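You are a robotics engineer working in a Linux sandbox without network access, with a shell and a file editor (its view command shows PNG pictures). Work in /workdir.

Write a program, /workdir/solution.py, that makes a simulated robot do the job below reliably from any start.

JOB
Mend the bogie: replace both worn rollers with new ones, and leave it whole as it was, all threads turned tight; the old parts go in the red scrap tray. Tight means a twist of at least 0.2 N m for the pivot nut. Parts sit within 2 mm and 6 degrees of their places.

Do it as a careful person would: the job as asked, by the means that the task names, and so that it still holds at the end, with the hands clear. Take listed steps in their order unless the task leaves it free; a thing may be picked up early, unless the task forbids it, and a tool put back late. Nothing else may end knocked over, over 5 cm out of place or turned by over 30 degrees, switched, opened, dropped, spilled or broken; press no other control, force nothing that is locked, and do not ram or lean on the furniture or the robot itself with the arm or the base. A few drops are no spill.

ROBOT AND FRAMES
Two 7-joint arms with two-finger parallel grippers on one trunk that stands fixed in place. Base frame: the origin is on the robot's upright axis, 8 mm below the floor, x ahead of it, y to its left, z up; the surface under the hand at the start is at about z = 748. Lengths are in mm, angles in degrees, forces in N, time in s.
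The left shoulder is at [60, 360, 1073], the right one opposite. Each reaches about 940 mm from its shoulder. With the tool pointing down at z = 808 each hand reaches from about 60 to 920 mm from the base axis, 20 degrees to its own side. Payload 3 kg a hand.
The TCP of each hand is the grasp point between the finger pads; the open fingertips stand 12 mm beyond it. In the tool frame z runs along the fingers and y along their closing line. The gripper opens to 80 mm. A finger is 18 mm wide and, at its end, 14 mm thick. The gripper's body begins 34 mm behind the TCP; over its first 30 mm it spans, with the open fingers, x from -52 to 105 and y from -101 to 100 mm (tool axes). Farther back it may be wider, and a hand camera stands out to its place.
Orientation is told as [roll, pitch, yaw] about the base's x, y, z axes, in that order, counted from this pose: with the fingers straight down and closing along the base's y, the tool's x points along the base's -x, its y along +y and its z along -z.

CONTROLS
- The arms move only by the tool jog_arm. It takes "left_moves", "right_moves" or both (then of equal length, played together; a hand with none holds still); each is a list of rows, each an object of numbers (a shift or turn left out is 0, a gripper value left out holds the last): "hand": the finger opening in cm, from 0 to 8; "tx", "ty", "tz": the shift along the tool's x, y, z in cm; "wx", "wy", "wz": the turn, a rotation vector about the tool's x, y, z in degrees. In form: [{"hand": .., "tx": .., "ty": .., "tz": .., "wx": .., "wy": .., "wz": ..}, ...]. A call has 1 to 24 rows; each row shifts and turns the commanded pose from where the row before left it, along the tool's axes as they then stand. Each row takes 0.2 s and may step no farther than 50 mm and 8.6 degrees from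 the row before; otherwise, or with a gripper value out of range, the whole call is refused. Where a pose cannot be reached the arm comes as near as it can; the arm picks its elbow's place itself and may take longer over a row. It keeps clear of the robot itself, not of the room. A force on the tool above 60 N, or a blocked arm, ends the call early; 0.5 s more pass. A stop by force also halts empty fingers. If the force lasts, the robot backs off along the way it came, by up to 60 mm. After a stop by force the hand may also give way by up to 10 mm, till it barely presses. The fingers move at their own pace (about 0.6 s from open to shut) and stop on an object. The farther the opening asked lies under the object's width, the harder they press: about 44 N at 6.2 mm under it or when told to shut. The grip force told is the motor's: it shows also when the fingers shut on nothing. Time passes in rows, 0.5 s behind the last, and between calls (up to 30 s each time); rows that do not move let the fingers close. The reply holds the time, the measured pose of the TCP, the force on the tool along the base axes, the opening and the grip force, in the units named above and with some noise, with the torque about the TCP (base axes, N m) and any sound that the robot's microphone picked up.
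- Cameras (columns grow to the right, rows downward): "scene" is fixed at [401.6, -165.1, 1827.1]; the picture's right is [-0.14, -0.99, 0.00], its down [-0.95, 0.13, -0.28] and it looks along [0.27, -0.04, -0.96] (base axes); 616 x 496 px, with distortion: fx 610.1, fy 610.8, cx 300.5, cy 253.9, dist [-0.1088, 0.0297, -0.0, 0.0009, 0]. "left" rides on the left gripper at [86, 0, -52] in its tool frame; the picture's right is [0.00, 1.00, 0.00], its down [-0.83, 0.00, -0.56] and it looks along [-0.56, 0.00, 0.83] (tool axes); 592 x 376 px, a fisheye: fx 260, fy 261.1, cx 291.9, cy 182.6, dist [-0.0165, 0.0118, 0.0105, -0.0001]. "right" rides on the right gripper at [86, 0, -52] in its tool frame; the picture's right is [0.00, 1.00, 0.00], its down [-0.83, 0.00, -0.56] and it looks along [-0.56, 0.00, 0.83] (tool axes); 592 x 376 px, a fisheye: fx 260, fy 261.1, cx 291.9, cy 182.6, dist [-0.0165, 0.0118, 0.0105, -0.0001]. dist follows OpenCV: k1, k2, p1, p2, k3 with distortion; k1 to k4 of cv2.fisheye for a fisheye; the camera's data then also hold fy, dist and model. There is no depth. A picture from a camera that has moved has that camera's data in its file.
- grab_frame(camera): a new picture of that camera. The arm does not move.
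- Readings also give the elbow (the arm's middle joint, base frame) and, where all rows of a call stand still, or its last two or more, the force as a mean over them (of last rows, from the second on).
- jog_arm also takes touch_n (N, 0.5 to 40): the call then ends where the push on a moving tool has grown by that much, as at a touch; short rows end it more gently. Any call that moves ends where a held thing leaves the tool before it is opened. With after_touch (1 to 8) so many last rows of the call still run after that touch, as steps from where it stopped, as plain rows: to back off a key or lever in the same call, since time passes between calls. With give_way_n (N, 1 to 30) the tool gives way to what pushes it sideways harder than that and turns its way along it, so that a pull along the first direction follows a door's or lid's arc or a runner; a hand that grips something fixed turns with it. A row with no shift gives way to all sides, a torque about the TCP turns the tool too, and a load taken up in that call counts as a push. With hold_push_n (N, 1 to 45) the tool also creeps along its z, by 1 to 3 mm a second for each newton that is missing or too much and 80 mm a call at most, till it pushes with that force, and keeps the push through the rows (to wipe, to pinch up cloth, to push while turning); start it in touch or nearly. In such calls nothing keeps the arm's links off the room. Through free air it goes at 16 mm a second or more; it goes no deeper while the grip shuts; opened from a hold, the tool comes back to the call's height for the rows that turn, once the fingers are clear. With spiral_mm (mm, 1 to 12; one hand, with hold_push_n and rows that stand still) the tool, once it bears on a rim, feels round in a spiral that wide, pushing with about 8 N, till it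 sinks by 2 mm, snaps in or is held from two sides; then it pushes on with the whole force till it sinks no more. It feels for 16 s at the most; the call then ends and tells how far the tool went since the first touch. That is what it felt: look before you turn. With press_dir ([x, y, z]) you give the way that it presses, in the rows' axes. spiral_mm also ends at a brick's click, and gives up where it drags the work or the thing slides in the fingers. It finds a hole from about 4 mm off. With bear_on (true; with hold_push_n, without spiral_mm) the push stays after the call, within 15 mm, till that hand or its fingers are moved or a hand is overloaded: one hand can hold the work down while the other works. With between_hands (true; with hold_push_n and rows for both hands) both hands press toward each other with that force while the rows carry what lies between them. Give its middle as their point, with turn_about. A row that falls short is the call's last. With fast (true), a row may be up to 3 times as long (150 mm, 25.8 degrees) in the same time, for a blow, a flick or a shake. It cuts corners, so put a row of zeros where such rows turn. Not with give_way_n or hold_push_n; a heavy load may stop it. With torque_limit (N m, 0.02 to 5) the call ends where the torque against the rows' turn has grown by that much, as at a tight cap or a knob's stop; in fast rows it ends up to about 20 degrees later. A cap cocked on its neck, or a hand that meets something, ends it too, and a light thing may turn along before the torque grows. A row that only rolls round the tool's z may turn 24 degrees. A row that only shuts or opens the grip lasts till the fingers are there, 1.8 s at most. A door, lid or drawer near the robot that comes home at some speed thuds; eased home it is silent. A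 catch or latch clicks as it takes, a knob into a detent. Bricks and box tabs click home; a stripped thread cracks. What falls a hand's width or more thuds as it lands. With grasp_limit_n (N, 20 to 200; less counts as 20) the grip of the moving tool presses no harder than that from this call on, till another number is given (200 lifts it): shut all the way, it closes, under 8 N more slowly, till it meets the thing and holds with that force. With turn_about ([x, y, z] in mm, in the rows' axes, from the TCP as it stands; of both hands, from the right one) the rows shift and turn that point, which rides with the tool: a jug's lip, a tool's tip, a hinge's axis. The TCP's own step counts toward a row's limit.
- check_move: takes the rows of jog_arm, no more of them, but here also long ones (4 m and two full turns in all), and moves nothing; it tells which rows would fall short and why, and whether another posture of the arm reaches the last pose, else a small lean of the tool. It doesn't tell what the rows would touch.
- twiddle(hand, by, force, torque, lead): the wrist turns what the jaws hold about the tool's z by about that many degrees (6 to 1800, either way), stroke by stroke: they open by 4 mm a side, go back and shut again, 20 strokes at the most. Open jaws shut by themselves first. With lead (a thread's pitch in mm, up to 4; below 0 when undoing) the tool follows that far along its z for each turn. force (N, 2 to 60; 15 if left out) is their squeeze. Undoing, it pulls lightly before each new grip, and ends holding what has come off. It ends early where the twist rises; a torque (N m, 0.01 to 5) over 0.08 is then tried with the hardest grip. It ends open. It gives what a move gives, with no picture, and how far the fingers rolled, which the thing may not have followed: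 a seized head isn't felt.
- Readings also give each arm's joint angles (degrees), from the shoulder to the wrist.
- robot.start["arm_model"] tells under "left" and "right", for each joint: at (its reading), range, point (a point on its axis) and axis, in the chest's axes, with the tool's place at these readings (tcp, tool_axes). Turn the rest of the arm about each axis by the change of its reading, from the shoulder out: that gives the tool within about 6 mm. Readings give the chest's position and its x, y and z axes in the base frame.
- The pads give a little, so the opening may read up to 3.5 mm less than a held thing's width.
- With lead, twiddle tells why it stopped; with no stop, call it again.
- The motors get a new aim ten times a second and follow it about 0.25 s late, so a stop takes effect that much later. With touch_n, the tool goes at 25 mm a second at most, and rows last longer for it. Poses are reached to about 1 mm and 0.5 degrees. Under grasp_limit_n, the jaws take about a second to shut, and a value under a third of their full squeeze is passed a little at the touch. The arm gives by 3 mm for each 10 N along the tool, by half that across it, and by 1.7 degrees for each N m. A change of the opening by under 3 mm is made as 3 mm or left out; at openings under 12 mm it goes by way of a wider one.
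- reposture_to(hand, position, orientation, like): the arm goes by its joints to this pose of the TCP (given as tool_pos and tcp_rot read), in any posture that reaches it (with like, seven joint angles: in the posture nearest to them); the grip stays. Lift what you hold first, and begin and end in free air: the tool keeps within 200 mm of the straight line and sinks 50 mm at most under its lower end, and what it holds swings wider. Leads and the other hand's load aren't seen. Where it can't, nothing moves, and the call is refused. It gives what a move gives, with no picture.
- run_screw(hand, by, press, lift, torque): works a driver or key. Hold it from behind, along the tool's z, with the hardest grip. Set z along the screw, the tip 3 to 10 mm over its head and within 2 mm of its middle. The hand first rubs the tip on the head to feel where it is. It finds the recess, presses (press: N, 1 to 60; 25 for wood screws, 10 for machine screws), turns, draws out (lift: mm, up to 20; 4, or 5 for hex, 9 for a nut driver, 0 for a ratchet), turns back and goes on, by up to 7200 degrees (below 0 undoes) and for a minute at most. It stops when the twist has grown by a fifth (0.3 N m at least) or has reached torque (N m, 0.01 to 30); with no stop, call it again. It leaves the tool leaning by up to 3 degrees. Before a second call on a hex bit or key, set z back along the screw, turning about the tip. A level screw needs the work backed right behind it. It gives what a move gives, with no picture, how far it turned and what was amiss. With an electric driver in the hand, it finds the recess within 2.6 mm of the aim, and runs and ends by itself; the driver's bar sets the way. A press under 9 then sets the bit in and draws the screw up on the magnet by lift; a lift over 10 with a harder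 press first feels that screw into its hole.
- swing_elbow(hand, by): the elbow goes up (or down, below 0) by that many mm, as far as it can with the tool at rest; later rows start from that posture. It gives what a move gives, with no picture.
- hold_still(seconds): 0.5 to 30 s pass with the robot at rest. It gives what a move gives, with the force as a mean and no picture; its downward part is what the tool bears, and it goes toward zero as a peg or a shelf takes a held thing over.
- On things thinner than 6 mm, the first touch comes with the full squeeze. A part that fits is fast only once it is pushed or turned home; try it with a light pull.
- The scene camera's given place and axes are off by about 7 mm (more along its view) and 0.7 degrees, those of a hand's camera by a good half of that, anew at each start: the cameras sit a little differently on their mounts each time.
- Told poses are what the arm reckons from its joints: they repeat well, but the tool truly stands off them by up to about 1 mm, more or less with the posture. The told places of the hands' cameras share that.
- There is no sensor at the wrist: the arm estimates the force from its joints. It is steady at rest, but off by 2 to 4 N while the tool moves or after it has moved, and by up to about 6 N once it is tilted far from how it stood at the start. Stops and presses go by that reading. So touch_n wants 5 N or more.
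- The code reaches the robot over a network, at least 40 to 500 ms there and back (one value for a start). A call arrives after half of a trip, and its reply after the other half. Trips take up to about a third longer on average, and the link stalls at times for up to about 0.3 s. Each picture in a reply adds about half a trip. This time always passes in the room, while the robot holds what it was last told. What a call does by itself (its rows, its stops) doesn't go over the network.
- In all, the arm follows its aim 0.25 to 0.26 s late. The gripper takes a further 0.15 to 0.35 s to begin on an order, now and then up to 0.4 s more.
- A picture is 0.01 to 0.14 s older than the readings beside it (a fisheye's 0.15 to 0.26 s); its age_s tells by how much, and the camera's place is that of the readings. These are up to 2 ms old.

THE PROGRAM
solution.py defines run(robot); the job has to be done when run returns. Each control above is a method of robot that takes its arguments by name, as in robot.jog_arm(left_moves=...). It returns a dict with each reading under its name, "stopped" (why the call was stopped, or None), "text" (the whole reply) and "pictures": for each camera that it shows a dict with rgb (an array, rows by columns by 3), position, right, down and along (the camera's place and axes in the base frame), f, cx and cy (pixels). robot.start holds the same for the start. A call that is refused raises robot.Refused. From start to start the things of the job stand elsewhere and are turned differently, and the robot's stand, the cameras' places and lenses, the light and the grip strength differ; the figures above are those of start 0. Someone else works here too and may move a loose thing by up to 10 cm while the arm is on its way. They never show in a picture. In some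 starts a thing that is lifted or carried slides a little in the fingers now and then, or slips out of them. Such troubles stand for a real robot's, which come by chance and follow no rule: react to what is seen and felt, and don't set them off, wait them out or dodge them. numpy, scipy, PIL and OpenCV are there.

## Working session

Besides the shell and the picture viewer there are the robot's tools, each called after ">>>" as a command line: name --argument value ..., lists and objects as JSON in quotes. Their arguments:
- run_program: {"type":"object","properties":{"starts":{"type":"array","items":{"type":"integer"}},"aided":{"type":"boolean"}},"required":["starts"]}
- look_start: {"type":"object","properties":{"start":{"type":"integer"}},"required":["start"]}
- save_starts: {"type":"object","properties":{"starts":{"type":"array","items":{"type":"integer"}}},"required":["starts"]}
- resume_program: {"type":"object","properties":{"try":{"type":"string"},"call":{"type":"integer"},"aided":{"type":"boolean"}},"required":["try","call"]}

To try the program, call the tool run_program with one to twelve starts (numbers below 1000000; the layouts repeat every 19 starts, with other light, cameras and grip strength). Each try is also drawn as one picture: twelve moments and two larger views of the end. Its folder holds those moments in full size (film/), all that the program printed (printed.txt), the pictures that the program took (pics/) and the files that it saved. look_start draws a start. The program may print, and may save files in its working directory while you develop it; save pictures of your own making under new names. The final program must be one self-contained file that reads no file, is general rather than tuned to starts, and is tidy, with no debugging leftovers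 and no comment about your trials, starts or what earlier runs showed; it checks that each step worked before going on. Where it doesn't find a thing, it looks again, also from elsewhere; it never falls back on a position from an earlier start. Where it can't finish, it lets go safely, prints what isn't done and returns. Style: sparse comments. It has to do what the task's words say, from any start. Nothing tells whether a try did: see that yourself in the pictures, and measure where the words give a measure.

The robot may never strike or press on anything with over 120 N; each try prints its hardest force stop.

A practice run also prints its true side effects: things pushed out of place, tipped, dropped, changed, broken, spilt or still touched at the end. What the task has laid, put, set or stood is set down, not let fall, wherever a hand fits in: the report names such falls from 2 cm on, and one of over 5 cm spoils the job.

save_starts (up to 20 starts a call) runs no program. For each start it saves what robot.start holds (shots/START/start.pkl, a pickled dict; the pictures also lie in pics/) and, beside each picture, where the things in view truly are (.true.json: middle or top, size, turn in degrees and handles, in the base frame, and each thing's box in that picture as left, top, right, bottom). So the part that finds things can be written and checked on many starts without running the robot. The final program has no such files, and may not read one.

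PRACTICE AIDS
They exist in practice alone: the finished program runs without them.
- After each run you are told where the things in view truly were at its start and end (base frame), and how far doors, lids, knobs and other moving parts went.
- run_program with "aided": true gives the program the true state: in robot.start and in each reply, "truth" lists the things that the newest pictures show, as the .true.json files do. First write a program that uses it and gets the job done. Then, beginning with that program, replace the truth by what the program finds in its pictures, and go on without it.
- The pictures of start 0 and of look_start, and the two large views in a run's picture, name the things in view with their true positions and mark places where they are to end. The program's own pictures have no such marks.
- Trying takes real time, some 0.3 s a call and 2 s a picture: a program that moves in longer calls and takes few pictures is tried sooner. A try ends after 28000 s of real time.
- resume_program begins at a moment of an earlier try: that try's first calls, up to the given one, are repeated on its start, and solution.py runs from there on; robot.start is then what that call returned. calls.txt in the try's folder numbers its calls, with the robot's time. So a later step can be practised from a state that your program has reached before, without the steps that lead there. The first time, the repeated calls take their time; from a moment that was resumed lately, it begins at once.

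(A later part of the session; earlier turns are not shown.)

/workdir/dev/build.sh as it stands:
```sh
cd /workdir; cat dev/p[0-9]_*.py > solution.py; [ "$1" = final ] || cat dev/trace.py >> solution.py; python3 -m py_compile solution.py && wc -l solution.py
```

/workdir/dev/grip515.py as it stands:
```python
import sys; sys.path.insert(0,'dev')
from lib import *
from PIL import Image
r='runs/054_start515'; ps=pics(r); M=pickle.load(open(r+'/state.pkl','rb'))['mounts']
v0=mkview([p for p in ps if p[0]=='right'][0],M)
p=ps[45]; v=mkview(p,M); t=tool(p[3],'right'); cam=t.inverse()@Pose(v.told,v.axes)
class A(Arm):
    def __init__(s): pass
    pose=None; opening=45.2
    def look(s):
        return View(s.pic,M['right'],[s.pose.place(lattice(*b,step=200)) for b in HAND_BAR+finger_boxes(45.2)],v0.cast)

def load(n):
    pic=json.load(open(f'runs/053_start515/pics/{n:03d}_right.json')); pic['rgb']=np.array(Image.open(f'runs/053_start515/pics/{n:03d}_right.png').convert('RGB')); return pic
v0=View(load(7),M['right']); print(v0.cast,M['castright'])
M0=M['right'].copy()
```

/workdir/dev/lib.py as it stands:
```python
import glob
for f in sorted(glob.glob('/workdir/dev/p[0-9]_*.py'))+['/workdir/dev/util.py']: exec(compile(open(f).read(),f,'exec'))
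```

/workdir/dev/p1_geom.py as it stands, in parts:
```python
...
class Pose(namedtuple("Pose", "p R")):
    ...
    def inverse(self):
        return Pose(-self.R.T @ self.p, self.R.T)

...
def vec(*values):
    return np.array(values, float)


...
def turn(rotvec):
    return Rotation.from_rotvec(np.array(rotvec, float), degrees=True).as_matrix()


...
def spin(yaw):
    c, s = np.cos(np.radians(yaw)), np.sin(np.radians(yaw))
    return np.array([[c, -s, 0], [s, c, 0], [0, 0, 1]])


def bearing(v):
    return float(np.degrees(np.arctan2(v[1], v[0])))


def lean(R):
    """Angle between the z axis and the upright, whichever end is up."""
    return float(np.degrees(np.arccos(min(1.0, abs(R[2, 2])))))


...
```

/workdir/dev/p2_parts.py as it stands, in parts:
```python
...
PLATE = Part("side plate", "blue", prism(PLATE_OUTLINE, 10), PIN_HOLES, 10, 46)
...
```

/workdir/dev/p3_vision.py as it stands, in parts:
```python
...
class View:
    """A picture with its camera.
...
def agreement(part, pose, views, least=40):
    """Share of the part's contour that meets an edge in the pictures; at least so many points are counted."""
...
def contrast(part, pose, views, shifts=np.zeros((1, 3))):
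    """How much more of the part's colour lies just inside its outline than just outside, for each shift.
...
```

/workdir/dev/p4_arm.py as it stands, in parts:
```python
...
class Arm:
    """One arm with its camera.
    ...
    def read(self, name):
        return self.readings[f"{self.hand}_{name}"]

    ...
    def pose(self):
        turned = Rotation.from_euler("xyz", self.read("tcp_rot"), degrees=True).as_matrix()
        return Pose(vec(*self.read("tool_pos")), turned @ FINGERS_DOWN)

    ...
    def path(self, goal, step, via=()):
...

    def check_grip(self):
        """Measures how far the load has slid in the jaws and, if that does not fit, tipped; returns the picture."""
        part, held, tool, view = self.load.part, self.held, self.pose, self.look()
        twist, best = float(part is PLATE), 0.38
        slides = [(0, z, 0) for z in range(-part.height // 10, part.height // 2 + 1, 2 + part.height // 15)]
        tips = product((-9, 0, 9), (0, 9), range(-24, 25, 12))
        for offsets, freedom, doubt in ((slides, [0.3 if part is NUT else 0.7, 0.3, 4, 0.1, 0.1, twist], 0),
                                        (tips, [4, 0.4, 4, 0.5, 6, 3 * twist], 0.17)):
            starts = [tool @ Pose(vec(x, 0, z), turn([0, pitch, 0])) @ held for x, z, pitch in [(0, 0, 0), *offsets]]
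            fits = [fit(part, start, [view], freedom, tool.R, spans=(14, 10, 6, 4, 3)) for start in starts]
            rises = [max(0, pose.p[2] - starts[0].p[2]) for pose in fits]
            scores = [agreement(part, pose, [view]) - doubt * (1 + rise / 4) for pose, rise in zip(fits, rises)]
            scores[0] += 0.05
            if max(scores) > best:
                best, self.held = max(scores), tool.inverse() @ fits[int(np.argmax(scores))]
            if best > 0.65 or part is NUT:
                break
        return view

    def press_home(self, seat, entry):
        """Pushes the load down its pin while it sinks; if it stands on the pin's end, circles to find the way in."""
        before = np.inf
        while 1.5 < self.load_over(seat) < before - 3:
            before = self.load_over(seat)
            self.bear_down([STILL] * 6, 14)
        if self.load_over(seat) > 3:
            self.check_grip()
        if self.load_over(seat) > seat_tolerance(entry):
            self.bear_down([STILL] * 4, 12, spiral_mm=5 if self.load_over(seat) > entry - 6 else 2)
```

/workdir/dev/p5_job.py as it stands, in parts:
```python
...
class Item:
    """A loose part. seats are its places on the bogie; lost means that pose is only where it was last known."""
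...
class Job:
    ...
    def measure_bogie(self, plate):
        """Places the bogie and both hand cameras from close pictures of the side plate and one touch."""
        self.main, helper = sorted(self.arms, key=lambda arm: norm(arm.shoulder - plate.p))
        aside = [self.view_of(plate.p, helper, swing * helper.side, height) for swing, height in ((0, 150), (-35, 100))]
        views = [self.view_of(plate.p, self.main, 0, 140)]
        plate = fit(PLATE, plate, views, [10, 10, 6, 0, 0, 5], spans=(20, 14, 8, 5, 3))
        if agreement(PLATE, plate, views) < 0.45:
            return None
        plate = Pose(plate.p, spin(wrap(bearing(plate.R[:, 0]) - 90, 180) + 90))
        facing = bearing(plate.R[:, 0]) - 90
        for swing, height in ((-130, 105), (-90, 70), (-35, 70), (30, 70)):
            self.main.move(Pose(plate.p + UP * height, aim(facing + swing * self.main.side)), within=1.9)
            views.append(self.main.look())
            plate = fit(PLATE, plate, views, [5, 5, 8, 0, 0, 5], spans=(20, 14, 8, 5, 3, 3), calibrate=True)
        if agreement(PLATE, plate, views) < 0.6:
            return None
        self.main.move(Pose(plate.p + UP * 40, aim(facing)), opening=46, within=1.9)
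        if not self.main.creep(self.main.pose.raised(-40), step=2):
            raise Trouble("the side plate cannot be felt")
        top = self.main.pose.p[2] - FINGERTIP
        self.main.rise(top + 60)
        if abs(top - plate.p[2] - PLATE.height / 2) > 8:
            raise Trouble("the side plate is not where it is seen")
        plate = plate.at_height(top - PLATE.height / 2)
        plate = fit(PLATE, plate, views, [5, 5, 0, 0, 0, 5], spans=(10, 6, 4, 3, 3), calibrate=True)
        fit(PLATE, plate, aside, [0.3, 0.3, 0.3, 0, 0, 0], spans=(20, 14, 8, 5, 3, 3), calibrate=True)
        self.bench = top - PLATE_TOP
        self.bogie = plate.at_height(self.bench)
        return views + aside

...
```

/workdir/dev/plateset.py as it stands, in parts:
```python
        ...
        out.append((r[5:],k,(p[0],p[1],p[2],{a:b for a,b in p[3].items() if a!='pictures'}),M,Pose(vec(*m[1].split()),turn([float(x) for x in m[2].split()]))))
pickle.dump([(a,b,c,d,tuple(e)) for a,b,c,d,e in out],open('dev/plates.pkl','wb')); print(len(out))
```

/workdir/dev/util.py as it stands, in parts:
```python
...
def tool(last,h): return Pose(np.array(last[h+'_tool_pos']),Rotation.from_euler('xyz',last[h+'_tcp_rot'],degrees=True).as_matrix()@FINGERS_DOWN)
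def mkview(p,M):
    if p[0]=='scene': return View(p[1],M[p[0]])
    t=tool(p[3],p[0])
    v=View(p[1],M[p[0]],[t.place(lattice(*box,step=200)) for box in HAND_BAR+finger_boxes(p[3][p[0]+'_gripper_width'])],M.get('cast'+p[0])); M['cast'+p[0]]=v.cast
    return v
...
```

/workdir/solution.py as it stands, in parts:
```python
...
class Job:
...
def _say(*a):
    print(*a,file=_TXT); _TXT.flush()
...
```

```bash
cd /workdir && cat > /tmp/g.py <<'EOF'
exec(open('dev/grip515.py').read())
import re,textwrap
src=open('dev/bak8/p4_arm.py').read(); i=src.index('    def check_grip'); j=src.index('    def press_home')
exec(textwrap.dedent(src[i:j]).replace('check_grip','old_check'))
rng=np.random.default_rng(1)
for trial in range(14):
    M['right'][:]=M0+rng.normal(size=6)*[.4,.4,.8,.1,.1,.1]
    h0=Pose(vec(rng.normal()*.5,0,8.5+rng.normal()*.3),turn([0,180,0])@spin(rng.normal()*.4))
    out=[]
    for fn in (old_check,Arm.check_grip):
        a=A(); a.load=Item(PLATE,None); a.held=h0; s=''
        for n in (202,205,206):
            a.pic=load(n); v=View(a.pic,M['right'],(),v0.cast); a.pose=Pose(v.told,v.axes)@cam.inverse()
            v=fn(a); q=a.pose@a.held
            s+=' %s l%.0f a%.2f c%.2f|'%(a.held.p.round(1),lean(a.held.R),agreement(PLATE,q,[v]),contrast(PLATE,q,[v])[0])
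        out.append(s)
    print('old',out[0]); print('new',out[1] if out[0]!=out[1] else '=')
EOF
time python3 /tmp/g.py
```

```text
[-0.08  0.03] [-0.08  0.03]
old  [ 0.4 -0.2  7.7] l0 a0.60 c0.63| [-0.6 -0.3  8.6] l0 a0.39 c0.55| [-0.6 -0.3  8.7] l0 a0.41 c0.58|
new =
old  [ 0.6 -0.3  8.1] l0 a0.63 c0.61| [-0.3 -0.3  8.9] l0 a0.39 c0.55| [-0.4 -0.4  9. ] l0 a0.41 c0.58|
new =
old  [ 0.6 -0.4  8.2] l0 a0.58 c0.60| [ 0.  -0.5  8.7] l0 a0.39 c0.56| [-0.  -0.6  8.7] l0 a0.42 c0.59|
new =
old  [ 1.  -0.5  8.1] l0 a0.60 c0.61| [ 0.1 -0.6  8.8] l0 a0.39 c0.55| [ 0.  -0.6  8.9] l0 a0.41 c0.58|
new =
old  [ 1.2 -0.5  8.5] l0 a0.58 c0.61| [ 0.5 -0.6  9. ] l0 a0.40 c0.56| [ 0.4 -0.8  9.1] l0 a0.42 c0.59|
new =
old  [ 1.  -0.3  7.7] l0 a0.61 c0.61| [ 0.2 -0.4  8.4] l0 a0.39 c0.56| [ 0.2 -0.4  8.5] l0 a0.42 c0.59|
new =
old  [ 0.8 -0.3  8.7] l0 a0.63 c0.61| [-0.1 -0.4  9.5] l0 a0.39 c0.55| [-0.2 -0.4  9.6] l0 a0.42 c0.58|
new =
old  [ 1.  -0.5  7.6] l0 a0.61 c0.61| [ 0.1 -0.6  8.3] l0 a0.39 c0.56| [ 0.1 -0.7  8.3] l0 a0.42 c0.59|
new =
old  [ 0.6 -0.4  8. ] l0 a0.58 c0.61| [-0.2 -0.5  8.6] l0 a0.39 c0.55| [-0.3 -0.6  8.7] l0 a0.41 c0.58|
new =
old  [ 1.8 -0.3  7.7] l0 a0.62 c0.60| [ 1.  -0.3  8.4] l0 a0.40 c0.56| [ 1.  -0.3  8.4] l0 a0.42 c0.59|
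new =
old  [ 0.8 -0.1  7.6] l0 a0.61 c0.62| [-0.1 -0.   8.6] l0 a0.38 c0.55| [-0.2  0.   8.7] l0 a0.42 c0.58|
new =
old  [ 0.8 -0.3  8.5] l0 a0.62 c0.63| [-0.2 -0.4  9.4] l0 a0.39 c0.55| [-0.3 -0.4  9.5] l0 a0.42 c0.58|
new =
old  [ 1.2 -0.1  7.4] l0 a0.61 c0.62| [ 1.3 -0.2 -2. ] l13 a0.62 c0.59| [ 1.4 -0.2 -2.2] l13 a0.60 c0.63|
new  [ 1.2 -0.1  7.4] l0 a0.61 c0.62| [ 0.3 -0.   8.3] l0 a0.38 c0.55| [0.3 0.  8.4] l0 a0.42 c0.58|
old  [ 1.  -0.4  8.7] l0 a0.64 c0.61| [ 0.1 -0.4  9.5] l0 a0.40 c0.56| [ 0.1 -0.4  9.5] l0 a0.42 c0.59|
new =
real	0m23.255s
user	0m23.035s
sys	0m0.138s
```

```bash
cd /workdir && cat > /tmp/h.py <<'EOF'
import sys; sys.path.insert(0,'dev')
from lib import *
import textwrap
from multiprocessing import Pool
src=open('dev/bak8/p4_arm.py').read(); i=src.index('    def check_grip'); j=src.index('    def press_home')
exec(textwrap.dedent(src[i:j]).replace('check_grip','old_check'))
D=pickle.load(open('dev/plates.pkl','rb'))
class A(Arm):
    def __init__(s): pass
    pose=None
    def look(s): return s.v
def one(d):
    r,k,p,M,held=d
    held=Pose(*held); v=mkview(p,M); t=tool(p[3],p[0]); tr=[x for x in (p[2] or []) if x['name']=='side plate']
    if lean((t@held).R)>2 and lean((t@held).R)<30: held=Pose(vec(held.p[0],0,8.7),t.R.T@spin(bearing((t@held).R[:,0])))
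    o=[]
    for fn in (old_check,Arm.check_grip):
        a=A(); a.load=Item(PLATE,None); a.held=held; a.pose=t; a.v=v; fn(a); q=t@a.held
        o.append('%s l%.0f a%.2f'%(a.held.p.round(1),lean(q.R),agreement(PLATE,q,[v])))
    if o[0]!=o[1] or ' l0 ' not in o[0]: return '%s %s old %s new %s true tilt %s'%(r,k,o[0],o[1] if o[0]!=o[1] else '=',tr and tr[0]['tilt'])
print(len(D))
for s in map(one,D):
    if s: print(s)
EOF
time python3 /tmp/h.py; nproc
```

```text
97
028_start37 42 old [-24.    0.   12.4] l6 a0.76 new = true tilt []
028_start37 44 old [-21.5   0.   31.4] l1 a0.00 new = true tilt []
028_start37 45 old [-21.5   0.   31.4] l1 a0.03 new = true tilt []
029_start43 39 old [-0.7  0.1  9. ] l1 a0.61 new = true tilt 1
036_start182 39 old [ 1.3 -0.2  7.8] l1 a0.49 new = true tilt 0
2
real	0m55.485s
user	0m54.078s
sys	0m0.394s
```

```bash
cd /workdir && sh dev/build.sh && cat >> solution.py <<'EOF'

_cg=Arm.check_grip; _lift=Job.lift; _C={'plate':0,'k':0}
def _lf(self,arm,item):
    _C['k']=0
    if item.part is PLATE: _C['plate']+=1
    _lift(self,arm,item)
Job.lift=_lf
def _fake(self):
    _C['k']+=1
    if self.load.part is PLATE and _C['plate']==2 and _C['k']>=2:
        if _C['k']==2: self.held=Pose(vec(1.3,-0.2,-2.0),turn([0,13,0])@self.held.R); _say('INJECTED')
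        return self.look()
    return _cg(self)
Arm.check_grip=_fake
EOF
```

```text
1662 solution.py
```

>>> run_program --starts '[515,3]' --aided true

```text
start 515: the program ran to its end; ended at 886 s after 300 calls; force stops 0; side effects: none; picture: runs/055_start515/film.png
truly, at the start (base frame, mm): side plate middle [775.0, -38.0, 834.0], turned -96.0 degrees; new roller middle [699.0, 157.0, 760.0], turned 174.0 degrees; new roller middle [824.0, 199.0, 760.0], turned -71.0 degrees; pivot nut middle [775.0, -38.0, 847.0], turned -2.0 degrees; worn roller middle [781.0, 10.0, 798.0], turned -96.0 degrees; worn roller middle [770.0, -86.0, 798.0], turned -96.0 degrees; red scrap tray top [766.0, -258.0, 734.0], turned -96.0 degrees; red steel tray middle [766.0, -258.0, 748.0], turned -96.0 degrees
truly, at the end (base frame, mm): side plate middle [776.0, -38.0, 834.0], turned -96.0 degrees; new roller middle [770.0, -86.0, 798.0], turned -177.0 degrees; new roller middle [781.0, 9.0, 798.0], turned -107.0 degrees; pivot nut middle [775.0, -38.0, 847.0], turned -174.0 degrees; worn roller middle [774.0, -207.0, 764.0], turned -112.0 degrees; worn roller middle [765.0, -311.0, 764.0], turned -81.0 degrees; red scrap tray top [767.0, -258.0, 734.0], turned -96.0 degrees
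t507 TROUBLE put the side plate did not come to rest where it should
The bogie is mended.

start 3: the program ran to its end; ended at 821 s after 292 calls; force stops 0; side effects: none; picture: runs/055_start3/film.png
truly, at the start (base frame, mm): side plate middle [778.0, 70.0, 841.0], turned -84.0 degrees; new roller middle [620.0, 100.0, 767.0], turned 15.0 degrees; new roller middle [671.0, 338.0, 767.0], turned 16.0 degrees; pivot nut middle [778.0, 70.0, 854.0], turned -84.0 degrees; worn roller middle [773.0, 118.0, 805.0], turned -84.0 degrees; worn roller middle [782.0, 22.0, 805.0], turned -84.0 degrees; red scrap tray top [814.0, -147.0, 741.0], turned -84.0 degrees; red steel tray middle [814.0, -147.0, 755.0], turned -84.0 degrees
truly, at the end (base frame, mm): side plate middle [778.0, 70.0, 841.0], turned -85.0 degrees; new roller middle [773.0, 118.0, 805.0], turned 5.0 degrees; new roller middle [782.0, 22.0, 805.0], turned -23.0 degrees; pivot nut middle [778.0, 70.0, 854.0], turned -38.0 degrees; worn roller middle [770.0, -88.0, 771.0], turned -40.0 degrees; worn roller middle [817.0, -202.0, 771.0], turned -85.0 degrees; red scrap tray top [814.0, -147.0, 741.0], turned -84.0 degrees
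The bogie is mended.
```

```bash
cd /workdir && for s in 515 3; do grep -A75 INJECTED runs/055_start$s/trace.txt | cut -c1-170 | sed 's/ q\[[^]]*\]//' | head -62; echo ======; done
```

```text
INJECTED
173   pic#40 right side plate [774 -38 875] y-96 t0
174   jog_arm t494 r [776.5 -37.0 874.2] [0.3 -13.1 84.4] w45.3 F[-1 -0 -3]  
175   jog_arm t495 r [775.4 -36.6 874.1] [0.3 -13.1 84.4] w45.3 F[-2 -1 -0]  
176   jog_arm t497 r [775.7 -36.2 874.2] [0.3 -13.0 84.4] w45.3 F[-1 -2 3]  
177   jog_arm t498 r [775.7 -36.3 874.2] [-0.2 -13.4 84.5] w45.3 F[1 1 -2] {'touch_n': 7} STOP r 3: touch
178   jog_arm t500 r [777.4 -37.2 874.2] [-0.5 -13.3 84.5] w45.3 F[-1 -1 10] {'hold_push_n': 14} 
179   pic#41 right side plate [778 -36 866] y-96 t13
180   jog_arm t507 r [775.6 -39.9 843.3] [-0.6 -15.1 84.5] w45.3 F[0 1 2] {'hold_push_n': 12, 'spiral_mm': 5} STOP r 4: it sank and bears again, 
181   pic#42 right side plate [776 -38 835] y-96 t1
!! TROUBLE in put : the side plate did not come to rest where it should
>> recover 
182   jog_arm t509 l [480.1 400.0 1079.9] [-0.1 -0.1 -0.1] w79.9 F[1 1 0]  
183   jog_arm t510 r [776.0 -39.8 872.5] [-0.6 -15.1 84.5] w45.3 F[-2 1 -3]  
>> put 
184   pic#43 right side plate [776 -38 864] y-96 t1
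185   jog_arm t512 r [776.3 -39.6 879.1] [-0.7 -15.1 84.5] w45.3 F[0 2 -4]  
186   jog_arm t517 r [575.4 -297.3 774.7] [0.0 -0.1 60.0] w45.3 F[1 -1 -4]  
187   pic#44 right side plate [575 -298 766] y-121 t14
188   jog_arm t519 r [576.3 -297.2 773.6] [0.0 -0.1 60.0] w45.3 F[1 -0 -4]  
189   jog_arm t522 r [576.4 -297.0 743.8] [0.0 -0.2 60.1] w45.3 F[-0 -1 -3] {'touch_n': 7} STOP r 10: touch
190   jog_arm t524 r [576.9 -297.1 743.8] [0.0 -0.2 60.1] w71.3 F[-1 -1 0]  
191   jog_arm t525 r [576.6 -297.5 769.1] [0.0 -0.2 60.1] w71.3 F[0 1 -0]  
192   jog_arm t527 r [576.9 -297.5 808.9] [0.0 -0.2 60.1] w71.3 F[0 2 1]  
>> find side plate
193   jog_arm t529 r [576.3 -297.7 930.7] [0.0 -0.2 60.1] w71.3 F[-0 1 0]  
194   jog_arm t531 r [573.9 -334.7 940.8] [-0.1 -10.2 86.7] w80.0 F[0 0 -0]  
195   pic#45 right side plate [577 -297 735] y-121 t0
196   jog_arm t535 r [539.7 -302.8 940.8] [-0.2 -10.0 6.9] w80.0 F[1 0 0]  
197   pic#46 right 
198   jog_arm t539 r [564.5 -262.8 940.6] [0.0 -10.0 -73.0] w80.0 F[-2 1 1]  
199   pic#47 right 
-- sits_at side plate False [775.8 -38.4 834.8] y84.0 l0.0 ag0.00 co-0.01 ERR [198.8 258.6 99.8] dy25.0 tilt0
-- recognise side plate True seated=False [577.6 -298.3 735.8] y59.4 l0.0 ag0.99 co0.68 ERR [0.6 -1.3 0.8] dy0.4 tilt0
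>> pick side plate
-- best_grip right [577.6 -298.3 744.3] yaw 59 tilt 0
200   jog_arm t547 r [578.4 -298.6 930.6] [0.2 0.0 59.3] w80.0 F[-1 2 2]  
201   pic#48 right 
-- follow side plate True [577.6 -297.8 735.8] y59.5 l0.0 ag1.00 co0.62 ERR [0.6 -0.8 0.8] dy0.5 tilt0
202   jog_arm t550 r [576.8 -297.3 799.0] [0.0 -0.1 59.7] w71.0 F[-1 1 0]  
203   pic#49 right 
-- follow side plate True [577.1 -297.3 735.8] y59.3 l0.0 ag0.94 co0.62 ERR [0.1 -0.3 0.8] dy0.3 tilt0
204   jog_arm t552 r [577.0 -297.5 786.4] [0.0 -0.1 59.2] w71.0 F[1 1 1]  
205   jog_arm t555 r [577.4 -297.4 745.0] [0.0 -0.1 59.2] w71.0 F[-1 -0 1] {'touch_n': 7} 
206   pic#50 right 
-- follow side plate True [577.0 -296.6 735.8] y59.3 l0.0 ag0.78 co0.64 ERR [0.0 0.4 0.8] dy0.3 tilt0
207   jog_arm t558 r [577.4 -297.5 745.1] [-0.1 -0.1 59.2] w45.3 F[-1 -0 0]  
208   jog_arm t559 r [577.0 -297.5 754.9] [-0.1 0.0 59.2] w45.3 F[-0 -0 -2]  
>> put 
209   pic#51 right side plate [577 -298 745] y-121 t0
-- check_grip held [0.4 -0.1 8.3] [-0.2 -179.9 0.2] | [576.9 -297.9 746.6] y59.3 l0.1 ag0.87 co0.66 ERR [-0.1 0.1 1.6] dy0.3 tilt0
210   jog_arm t564 r [777.1 -38.2 883.9] [0.1 0.0 83.8] w45.3 F[-0 1 -2]  
211   pic#52 right side plate [777 -39 874] y-96 t0
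-- check_grip held [-0.1 -0.0 9.5] [-0.5 -179.9 0.2] | [777.1 -38.1 874.4] y84.1 l0.2 ag0.39 co0.58 ERR [0.1 0.9 0.4] dy0.1 tilt0
212   jog_arm t567 r [775.6 -38.1 884.8] [0.1 0.0 83.8] w45.3 F[1 0 -2]  
213   jog_arm t570 r [775.8 -38.0 844.2] [-0.3 -0.4 83.8] w45.3 F[1 -1 -4] {'touch_n': 7} STOP r 14: touch
214   jog_arm t572 r [775.9 -38.0 844.3] [-0.4 -0.4 83.8] w71.3 F[1 -1 -1]  
215   jog_arm t574 r [775.8 -37.9 869.1] [-0.3 -0.4 83.8] w71.3 F[-1 1 1]  
216   jog_arm t575 r [775.9 -38.4 909.4] [-0.4 -0.4 83.8] w71.3 F[-0 1 1]  
217   pic#53 right 
-- sits_at side plate True [776.4 -37.9 834.1] y84.1 l0.0 ag0.91 co0.65 ERR [0.4 0.1 0.1] dy0.1 tilt0
>> tighten 
======
======
```

```bash
cd /workdir && grep -n "TROUBLE\|>> pick side" runs/055_start3/trace.txt; sh dev/build.sh final && awk 'length>120' solution.py; python3 -m pyflakes solution.py 2>&1 | head; grep -n "open(\|pickle\|truth\|INJECT" solution.py; mkdir -p dev/bak9 && cp dev/p[0-9]_*.py dev/bak9/ && cp solution.py dev/final_056.py; md5sum solution.py; diff dev/final_052.py solution.py
```

```text
85:>> pick side plate
251:>> pick side plate
271:!! TROUBLE in put : the side plate slipped out
285:>> pick side plate
1589 solution.py
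python3.13: No module named pyflakes
6848f4fb95433ec7532862058738b5ca  solution.py
789c789,790
<             scores = [agreement(part, pose, [view]) - doubt for pose in fits]
---
>             rises = [max(0, pose.p[2] - starts[0].p[2]) for pose in fits]
>             scores = [agreement(part, pose, [view]) - doubt * (1 + rise / 4) for pose, rise in zip(fits, rises)]
835a837,840
> def tipped(*angles):
>     return tuple(turn([angle, 0, 0]) for angle in angles)
> 
> 
1236c1241
<     def on_bench(self, item, tips=(0, 180), toll=0, hover=0):
---
>     def on_bench(self, item, attitudes=tipped(0, 180), toll=0, hover=0):
1238,1239c1243
<             ways = [resting(item.part, spin(yaw) @ turn([tip, 0, 0]), hover)
<                     for yaw in range(0, 360, 30) for tip in tips]
---
>             ways = [resting(item.part, spin(yaw) @ R, hover) for yaw in range(0, 360, 30) for R in attitudes]
1248c1252
<         """Ways to set the item down for a new grip, the handiest first."""
---
>         """Ways to set the item down for a new grip, the handiest first; the last is just as it hangs in the jaws."""
1251c1255
<             stops.append(self.on_bench(item, (0, 15, 165, 180), toll + 10, hover=7))
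---
>             stops.append(self.on_bench(item, tipped(0, 15, 165, 180), toll + 10, hover=7))
1253,1254c1257,1261
<             return stops + [self.on_bench(item, (60, 120), toll + 40, hover=1)]
<         return stops + [self.on_bench(item, (90,), toll + 40)]
---
>             stops.append(self.on_bench(item, tipped(60, 120), toll + 40, hover=1))
>         else:
>             stops.append(self.on_bench(item, tipped(90), toll + 40))
>         hanging = [FINGERS_DOWN @ arm.held.R for arm in self.arms if arm.load is item]
>         return stops + [self.on_bench(item, hanging, toll + 80, hover=14)]
```

>>> run_program --starts '[600,601,602,603,604,605,606,607,608,609,610,611]'

```text
start 600: the program ran to its end; ended at 642 s after 217 calls; force stops 0; side effects: none; picture: runs/056_start600/film.png
truly, at the start (base frame, mm): side plate middle [760.0, -116.0, 839.0], turned -94.0 degrees; new roller middle [651.0, -13.0, 765.0], turned -66.0 degrees; new roller middle [764.0, 181.0, 765.0], turned 65.0 degrees; pivot nut middle [760.0, -116.0, 854.0], turned -16.0 degrees; worn roller middle [764.0, -68.0, 803.0], turned -94.0 degrees; worn roller middle [756.0, -164.0, 803.0], turned -94.0 degrees; red scrap tray top [758.0, -337.0, 739.0], turned -94.0 degrees; red steel tray middle [758.0, -337.0, 753.0], turned -94.0 degrees
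truly, at the end (base frame, mm): side plate middle [760.0, -117.0, 839.0], turned -95.0 degrees; new roller middle [756.0, -164.0, 803.0], turned -40.0 degrees; new roller middle [764.0, -68.0, 803.0], turned 30.0 degrees; pivot nut middle [760.0, -116.0, 851.0], turned -164.0 degrees; worn roller middle [763.0, -284.0, 769.0], turned -125.0 degrees; worn roller middle [754.0, -388.0, 769.0], turned -109.0 degrees; red scrap tray top [758.0, -337.0, 739.0], turned -94.0 degrees; red steel tray middle [758.0, -337.0, 753.0], turned -94.0 degrees
The bogie is mended.

start 601: the program ran to its end; ended at 775 s after 264 calls; force stops 0; side effects: none; picture: runs/056_start601/film.png
truly, at the start (base frame, mm): side plate middle [768.0, -54.0, 851.0], turned -87.0 degrees; new roller middle [756.0, 102.0, 777.0], turned 79.0 degrees; new roller middle [749.0, 262.0, 777.0], turned 144.0 degrees; pivot nut middle [768.0, -54.0, 867.0], turned 78.0 degrees; worn roller middle [766.0, -6.0, 815.0], turned -87.0 degrees; worn roller middle [770.0, -102.0, 815.0], turned -87.0 degrees; red scrap tray top [793.0, -273.0, 751.0], turned -87.0 degrees; red steel tray middle [793.0, -273.0, 765.0], turned -87.0 degrees
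truly, at the end (base frame, mm): side plate middle [768.0, -54.0, 851.0], turned -87.0 degrees; new roller middle [766.0, -6.0, 815.0], turned 66.0 degrees; new roller middle [770.0, -102.0, 815.0], turned 147.0 degrees; pivot nut middle [768.0, -54.0, 864.0], turned -101.0 degrees; worn roller middle [792.0, -221.0, 781.0], turned -119.0 degrees; worn roller middle [796.0, -325.0, 781.0], turned -69.0 degrees; red scrap tray top [793.0, -273.0, 751.0], turned -87.0 degrees
The bogie is mended.

start 602: the program ran to its end; ended at 701 s after 264 calls; force stops 0; side effects: none; picture: runs/056_start602/film.png
truly, at the start (base frame, mm): side plate middle [768.0, -119.0, 839.0], turned -97.0 degrees; new roller middle [866.0, -32.0, 765.0], turned -17.0 degrees; new roller middle [710.0, 183.0, 765.0], turned -158.0 degrees; pivot nut middle [768.0, -119.0, 854.0], turned 64.0 degrees; worn roller middle [773.0, -71.0, 803.0], turned -97.0 degrees; worn roller middle [762.0, -167.0, 803.0], turned -97.0 degrees; red scrap tray top [757.0, -339.0, 739.0], turned -97.0 degrees; red steel tray middle [757.0, -339.0, 753.0], turned -97.0 degrees
truly, at the end (base frame, mm): side plate middle [768.0, -119.0, 839.0], turned -96.0 degrees; new roller middle [762.0, -167.0, 803.0], turned 36.0 degrees; new roller middle [773.0, -71.0, 803.0], turned 169.0 degrees; pivot nut middle [768.0, -119.0, 851.0], turned -54.0 degrees; worn roller middle [765.0, -286.0, 769.0], turned -97.0 degrees; worn roller middle [749.0, -394.0, 769.0], turned -111.0 degrees; red scrap tray top [757.0, -339.0, 739.0], turned -97.0 degrees; red steel tray middle [757.0, -339.0, 753.0], turned -97.0 degrees
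The bogie is mended.

start 603: the program ran to its end; ended at 741 s after 239 calls; force stops 0; side effects: none; picture: runs/056_start603/film.png
truly, at the start (base frame, mm): side plate middle [757.0, -96.0, 853.0], turned -94.0 degrees; new roller middle [846.0, 51.0, 779.0], turned -41.0 degrees; new roller middle [619.0, -12.0, 779.0], turned 90.0 degrees; pivot nut middle [757.0, -96.0, 869.0], turned 91.0 degrees; worn roller middle [761.0, -48.0, 817.0], turned -94.0 degrees; worn roller middle [754.0, -144.0, 817.0], turned -94.0 degrees; red scrap tray top [757.0, -316.0, 753.0], turned -94.0 degrees
truly, at the end (base frame, mm): side plate middle [757.0, -96.0, 853.0], turned -94.0 degrees; new roller middle [761.0, -48.0, 817.0], turned -105.0 degrees; new roller middle [754.0, -143.0, 817.0], turned -19.0 degrees; pivot nut middle [757.0, -96.0, 865.0], turned -107.0 degrees; worn roller middle [762.0, -264.0, 783.0], turned -125.0 degrees; worn roller middle [751.0, -372.0, 783.0], turned -109.0 degrees; red scrap tray top [757.0, -316.0, 753.0], turned -94.0 degrees; red steel tray middle [757.0, -316.0, 767.0], turned -94.0 degrees
The bogie is mended.

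start 604: the program ran to its end; ended at 764 s after 248 calls; force stops 0; side effects: none; picture: runs/056_start604/film.png
truly, at the start (base frame, mm): side plate middle [773.0, -78.0, 844.0], turned -91.0 degrees; new roller middle [814.0, 115.0, 770.0], turned 128.0 degrees; new roller middle [639.0, 200.0, 770.0], turned -115.0 degrees; pivot nut middle [773.0, -78.0, 859.0], turned 121.0 degrees; worn roller middle [774.0, -30.0, 808.0], turned -91.0 degrees; worn roller middle [772.0, -126.0, 808.0], turned -91.0 degrees; red scrap tray top [784.0, -298.0, 744.0], turned -91.0 degrees
truly, at the end (base frame, mm): side plate middle [774.0, -78.0, 844.0], turned -91.0 degrees; new roller middle [775.0, -30.0, 808.0], turned 112.0 degrees; new roller middle [772.0, -126.0, 808.0], turned -102.0 degrees; pivot nut middle [773.0, -78.0, 856.0], turned 19.0 degrees; worn roller middle [787.0, -245.0, 774.0], turned -122.0 degrees; worn roller middle [787.0, -350.0, 774.0], turned -61.0 degrees; red scrap tray top [784.0, -298.0, 744.0], turned -91.0 degrees
The bogie is mended.

start 605: the program ran to its end; ended at 660 s after 260 calls; force stops 0; side effects: none; picture: runs/056_start605/film.png
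truly, at the start (base frame, mm): side plate middle [780.0, -147.0, 837.0], turned -95.0 degrees; new roller middle [813.0, 127.0, 763.0], turned -104.0 degrees; new roller middle [824.0, 25.0, 763.0], turned 112.0 degrees; pivot nut middle [780.0, -147.0, 849.0], turned -95.0 degrees; worn roller middle [785.0, -99.0, 801.0], turned -95.0 degrees; worn roller middle [776.0, -195.0, 801.0], turned -95.0 degrees; red scrap tray top [774.0, -367.0, 737.0], turned -95.0 degrees; red steel tray middle [774.0, -367.0, 751.0], turned -95.0 degrees
truly, at the end (base frame, mm): side plate middle [601.0, -167.0, 738.0], turned -91.0 degrees; new roller middle [813.0, 127.0, 763.0], turned -104.0 degrees; new roller middle [891.0, -26.0, 763.0], turned 111.0 degrees; pivot nut middle [641.0, -67.0, 740.0], turned -61.0 degrees; worn roller middle [780.0, -315.0, 767.0], turned -126.0 degrees; worn roller middle [772.0, -417.0, 767.0], turned -65.0 degrees; red scrap tray top [774.0, -367.0, 737.0], turned -95.0 degrees; red steel tray middle [774.0, -367.0, 751.0], turned -95.0 degrees
Stopped because the new roller could not be brought to its place; the new roller is no longer where it was; the new roller cannot be found; no hand can get at the new roller. Not done: fit the new rollers and the side plate; fit the nut and turn it tight; check the scrap tray.

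start 606: the program ran to its end; ended at 771 s after 272 calls; force stops 0; side effects: none; picture: runs/056_start606/film.png
truly, at the start (base frame, mm): side plate middle [744.0, -17.0, 844.0], turned -91.0 degrees; new roller middle [905.0, 265.0, 770.0], turned -65.0 degrees; new roller middle [724.0, 204.0, 770.0], turned -61.0 degrees; pivot nut middle [744.0, -17.0, 857.0], turned 40.0 degrees; worn roller middle [745.0, 31.0, 808.0], turned -91.0 degrees; worn roller middle [744.0, -65.0, 808.0], turned -91.0 degrees; red scrap tray top [756.0, -237.0, 744.0], turned -91.0 degrees; red steel tray middle [756.0, -237.0, 758.0], turned -91.0 degrees; axle grease tin middle [876.0, 512.0, 782.0], turned -70.0 degrees
truly, at the end (base frame, mm): side plate middle [744.0, -17.0, 844.0], turned -91.0 degrees; new roller middle [744.0, 31.0, 808.0], turned -111.0 degrees; new roller middle [743.0, -65.0, 808.0], turned -92.0 degrees; pivot nut middle [744.0, -17.0, 857.0], turned -113.0 degrees; worn roller middle [756.0, -184.0, 774.0], turned -121.0 degrees; worn roller middle [756.0, -287.0, 774.0], turned -60.0 degrees; red scrap tray top [756.0, -237.0, 744.0], turned -91.0 degrees
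The bogie is mended.

start 607: the program ran to its end; ended at 765 s after 251 calls; force stops 0; side effects: none; picture: runs/056_start607/film.png
truly, at the start (base frame, mm): side plate middle [772.0, -219.0, 844.0], turned -95.0 degrees; new roller middle [770.0, -64.0, 770.0], turned -120.0 degrees; new roller middle [836.0, 40.0, 770.0], turned 162.0 degrees; pivot nut middle [772.0, -219.0, 858.0], turned 138.0 degrees; worn roller middle [776.0, -171.0, 808.0], turned -95.0 degrees; worn roller middle [767.0, -267.0, 808.0], turned -95.0 degrees; red scrap tray top [767.0, -439.0, 744.0], turned -95.0 degrees; red steel tray middle [767.0, -439.0, 758.0], turned -95.0 degrees
truly, at the end (base frame, mm): side plate middle [772.0, -219.0, 844.0], turned -95.0 degrees; new roller middle [776.0, -171.0, 808.0], turned -96.0 degrees; new roller middle [768.0, -267.0, 808.0], turned -159.0 degrees; pivot nut middle [772.0, -219.0, 857.0], turned 120.0 degrees; worn roller middle [773.0, -386.0, 774.0], turned -126.0 degrees; worn roller middle [763.0, -491.0, 774.0], turned -111.0 degrees; red scrap tray top [767.0, -439.0, 744.0], turned -95.0 degrees; red steel tray middle [767.0, -439.0, 758.0], turned -95.0 degrees
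The bogie is mended.

start 608: the program ran to its end; ended at 749 s after 222 calls; force stops 0; side effects: none; picture: runs/056_start608/film.png
truly, at the start (base frame, mm): side plate middle [740.0, -228.0, 852.0], turned -97.0 degrees; new roller middle [660.0, -120.0, 778.0], turned -164.0 degrees; new roller middle [831.0, -90.0, 778.0], turned -111.0 degrees; pivot nut middle [740.0, -228.0, 865.0], turned -97.0 degrees; worn roller middle [745.0, -181.0, 816.0], turned -97.0 degrees; worn roller middle [734.0, -276.0, 816.0], turned -97.0 degrees; red scrap tray top [728.0, -449.0, 752.0], turned -97.0 degrees
truly, at the end (base frame, mm): side plate middle [740.0, -228.0, 852.0], turned -97.0 degrees; new roller middle [745.0, -181.0, 816.0], turned -126.0 degrees; new roller middle [734.0, -276.0, 816.0], turned -73.0 degrees; pivot nut middle [740.0, -228.0, 865.0], turned -110.0 degrees; worn roller middle [735.0, -396.0, 782.0], turned -127.0 degrees; worn roller middle [724.0, -501.0, 782.0], turned -67.0 degrees; red scrap tray top [728.0, -449.0, 752.0], turned -97.0 degrees; red steel tray middle [728.0, -449.0, 766.0], turned -97.0 degrees
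The bogie is mended.

start 609: the program ran to its end; ended at 761 s after 283 calls; force stops 0; side effects: none; picture: runs/056_start609/film.png
truly, at the start (base frame, mm): side plate middle [756.0, 94.0, 842.0], turned -85.0 degrees; new roller middle [646.0, 251.0, 768.0], turned -109.0 degrees; new roller middle [800.0, 271.0, 768.0], turned 84.0 degrees; pivot nut middle [756.0, 94.0, 854.0], turned -85.0 degrees; worn roller middle [752.0, 142.0, 806.0], turned -85.0 degrees; worn roller middle [761.0, 46.0, 806.0], turned -85.0 degrees; red scrap tray top [792.0, -124.0, 742.0], turned -85.0 degrees; red steel tray middle [792.0, -124.0, 756.0], turned -85.0 degrees
truly, at the end (base frame, mm): side plate middle [757.0, 94.0, 842.0], turned -85.0 degrees; new roller middle [761.0, 47.0, 806.0], turned -151.0 degrees; new roller middle [752.0, 142.0, 806.0], turned 59.0 degrees; pivot nut middle [756.0, 94.0, 854.0], turned 8.0 degrees; worn roller middle [789.0, -76.0, 772.0], turned -88.0 degrees; worn roller middle [798.0, -177.0, 772.0], turned -84.0 degrees; red scrap tray top [792.0, -124.0, 742.0], turned -85.0 degrees
The bogie is mended.

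start 610: the program ran to its end; ended at 730 s after 252 calls; force stops 0; side effects: none; picture: runs/056_start610/film.png
truly, at the start (base frame, mm): side plate middle [775.0, -38.0, 834.0], turned -96.0 degrees; new roller middle [699.0, 156.0, 760.0], turned 174.0 degrees; new roller middle [824.0, 199.0, 760.0], turned -71.0 degrees; pivot nut middle [775.0, -38.0, 847.0], turned -2.0 degrees; worn roller middle [781.0, 9.0, 798.0], turned -96.0 degrees; worn roller middle [770.0, -86.0, 798.0], turned -96.0 degrees; red scrap tray top [766.0, -259.0, 734.0], turned -96.0 degrees; red steel tray middle [766.0, -259.0, 748.0], turned -96.0 degrees
truly, at the end (base frame, mm): side plate middle [775.0, -39.0, 834.0], turned -96.0 degrees; new roller middle [770.0, -86.0, 798.0], turned -178.0 degrees; new roller middle [781.0, 9.0, 798.0], turned -123.0 degrees; pivot nut middle [775.0, -38.0, 847.0], turned -173.0 degrees; worn roller middle [772.0, -207.0, 764.0], turned -112.0 degrees; worn roller middle [762.0, -310.0, 764.0], turned -81.0 degrees; red scrap tray top [766.0, -259.0, 734.0], turned -96.0 degrees
The bogie is mended.

start 611: the program ran to its end; ended at 777 s after 263 calls; force stops 0; side effects: none; picture: runs/056_start611/film.png
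truly, at the start (base frame, mm): side plate middle [778.0, 70.0, 841.0], turned -84.0 degrees; new roller middle [620.0, 100.0, 767.0], turned 15.0 degrees; new roller middle [671.0, 337.0, 767.0], turned 16.0 degrees; pivot nut middle [778.0, 70.0, 854.0], turned -84.0 degrees; worn roller middle [773.0, 118.0, 805.0], turned -84.0 degrees; worn roller middle [782.0, 22.0, 805.0], turned -84.0 degrees; red scrap tray top [814.0, -148.0, 741.0], turned -84.0 degrees; red steel tray middle [814.0, -148.0, 755.0], turned -84.0 degrees
truly, at the end (base frame, mm): side plate middle [778.0, 70.0, 841.0], turned -85.0 degrees; new roller middle [773.0, 117.0, 805.0], turned 5.0 degrees; new roller middle [782.0, 22.0, 805.0], turned -23.0 degrees; pivot nut middle [778.0, 70.0, 854.0], turned -43.0 degrees; worn roller middle [770.0, -89.0, 771.0], turned -100.0 degrees; worn roller middle [820.0, -204.0, 771.0], turned -84.0 degrees; red scrap tray top [814.0, -147.0, 741.0], turned -85.0 degrees
The bogie is mended.
```

View /workdir/runs/056_start605/film.png

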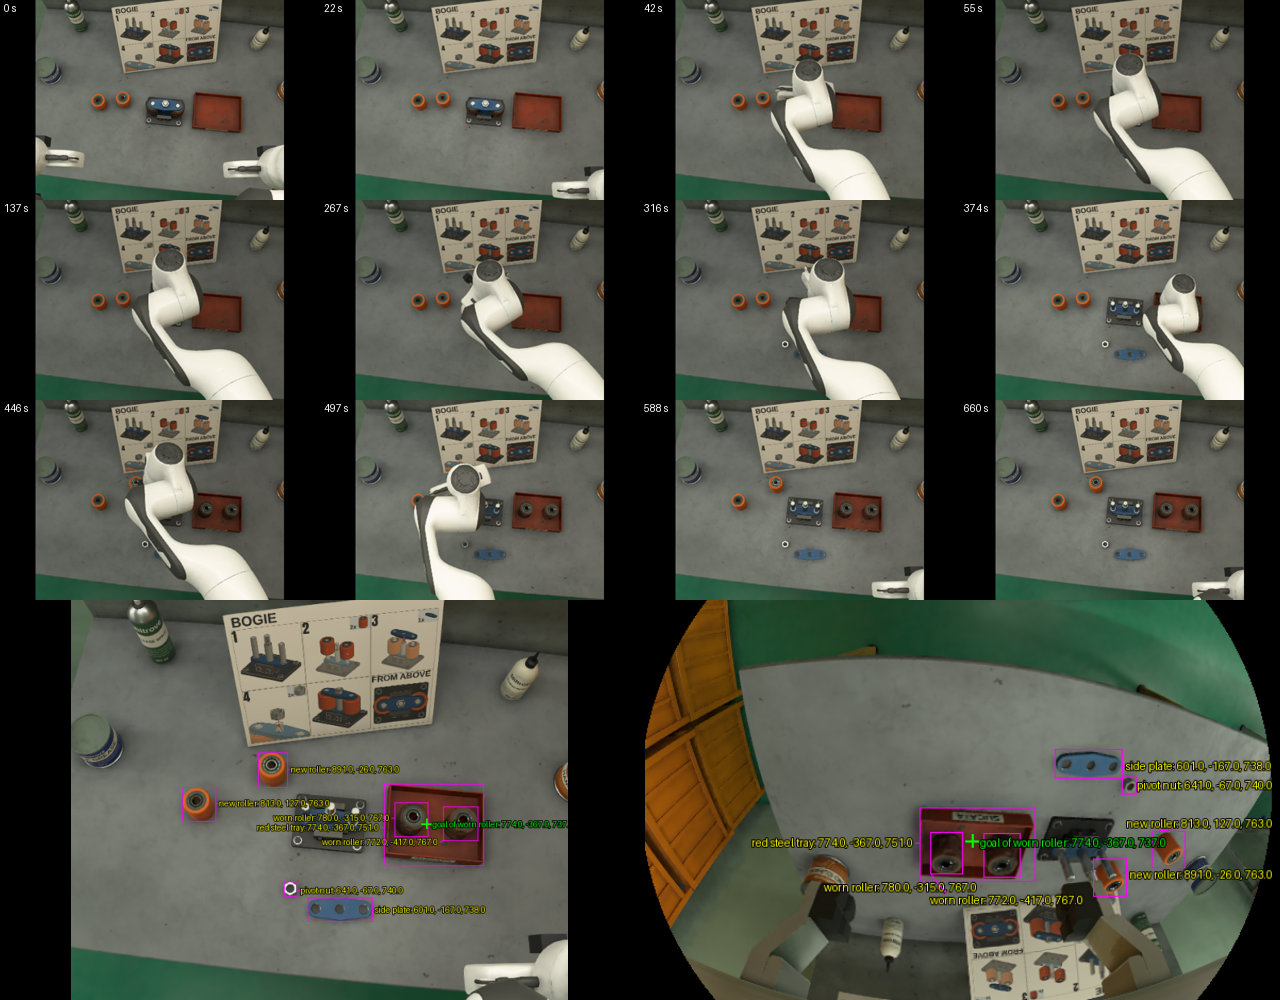

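```bash
cd /workdir && cat dev/plan_test.py dev/moves.py dev/stuck.py; grep -c hold_still runs/056_*/calls.txt
```

```text
from lib import *
class R: pass
class Wall:
    def __init__(s,b,x): s.b=b; s.x=x
    def holds(s,p): return True
    def room(s,p): return np.minimum(s.x-p[...,0],p[...,0]-(s.b[0]-290))
for k in range(19):
    st=pickle.load(open(f'shots/{k}/start.pkl','rb')); al={}
    for f in glob.glob(f'shots/{k}/pics/*.true.json'):
        for t in json.load(open(f))['things']:
            if 'centre' in t: al[(t['name'],tuple(t['centre']))]=t
    g=lambda n:[Pose(np.array(t['centre']),spin(t['yaw'])) for t in al.values() if t['name']==n]
    r=R(); r.start=st; j=Job(r); pl=g('side plate')[0]; pl=Pose(pl.p,spin(wrap(bearing(pl.R[:,0])-90,180)+90)); j.bench=pl.p[2]-104; j.bogie=pl.at_height(j.bench); j.main=min(j.arms,key=lambda a:norm(a.shoulder-pl.p))
    q=(g('red steel tray') or [j.bogie@Pose(vec(-220,0,18),np.eye(3))])+(g('new roller')+[j.bogie@Pose(vec(300,30,30),np.eye(3))])[:2]
    def rec(item,*a): item.pose=q.pop(0); return True
    j.recognise=rec; BenchMap=lambda *a:Wall(pl.p,max(pl.p[0]+130,max(p.p[0] for p in g('new roller'))+50))
    import lib; lib.BenchMap=BenchMap
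    j.take_stock([]); out=[]; t0=time.time()
    j.nut.seated=False; j.nut.pose=Pose(j.free_spots(j.nut)[0]+UP*7.5,np.eye(3)); out.append('nut@%s'%(j.nut.pose.p-pl.p)[:2].round())
    for item,mk in [(j.plate,j.on_bench)]+[(w,j.into_tray) for w in j.worn]+[(w,j.onto_bogie) for w in j.new+[j.plate,j.nut]]:
        goal=mk(item)
        for n in range(3):
            pl_=places_of([goal]+j.stops(item,8+15*n)); b=j.best_grip(item,pl_)
            if not b: out.append('FAIL '+item.part.name); break
            arm,grip,op=b; held=grip.inverse()@item.pose; e0=j.effort(arm,grip,hand_points(op),j.solids(item)); e,gl,p=j.best_place(arm,item,held,pl_); gi=gl is not goal
            out.append('%s:%s%s t%.0f y%.0f>%.0f (%.0f,%.0f)'%(item.part.name[:4],arm.hand[0],'*' if gi else '',lean(grip.R),wrap(yaw_of(grip.R)),wrap(yaw_of((p@held.inverse()).R)),e0,e))
            item.pose=p; item.seated=bool(gl.entry)
            if gi==0: break
    print(k,' | '.join(out),'%.1fs'%(time.time()-t0))
import pickle,glob,numpy as np,re,sys
# moves by 'someone': consecutive follow of a standing thing whose truth jumps
for f in sorted(glob.glob('runs/0*/trace.txt')):
    L=open(f).read().split('\n')
    for i,l in enumerate(L):
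        m=re.search(r'TROUBLE in follow : the (.*) is no longer',l)
        if not m: continue
        nm=m.group(1); a=None;b=None
        for k in range(i-1,max(i-12,0),-1):
            if 'slipped' in L[k] or '>> put' in L[k]: break
            q=re.search(r'best_grip \w+ \[([-\d. ]+)\]',L[k])
            if q: a=np.array(q.group(1).split(),float); break
        if a is None: continue
        for k in range(i,min(i+60,len(L))):
            q=re.search(r'recognise %s True seated=False \[([-\d. ]+)\]'%nm,L[k])
            if q: b=np.array(q.group(1).split(),float); break
        if b is None: continue
        d=(b-a)[:2]; print(f[5:-10],nm,a[:2].round(),b[:2].round(),'d%.0f dir%.0f'%(np.hypot(*d),np.degrees(np.arctan2(d[1],d[0]))))


def _exp(j):
    j.bench=735; j.bogie=Pose(vec(765,-118,735),spin(85)); j.map=type('M',(),{'room':lambda s,p:np.full(len(p),99.)})()
    a=j.arms[1]
    if a.opening<30:
        a.load=Item(NUT,a.pose); a.held=Pose(vec(7,0,11),turn([0,-150,0])); a.span=a.opening
    j.recover()
    print([(x.pose.p,x.read('joint angles'),x.opening) for x in j.arms]); print([v for k,v in a.readings.items() if 'out of reach' in k])
Job.steps=lambda j:[('exp',lambda:_exp(j))]
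Job.withdraw=lambda j:0
runs/056_start600/calls.txt:0
runs/056_start601/calls.txt:0
runs/056_start602/calls.txt:2
runs/056_start603/calls.txt:0
runs/056_start604/calls.txt:0
runs/056_start605/calls.txt:0
runs/056_start606/calls.txt:0
runs/056_start607/calls.txt:0
runs/056_start608/calls.txt:0
runs/056_start609/calls.txt:1
runs/056_start610/calls.txt:0
runs/056_start611/calls.txt:0
```

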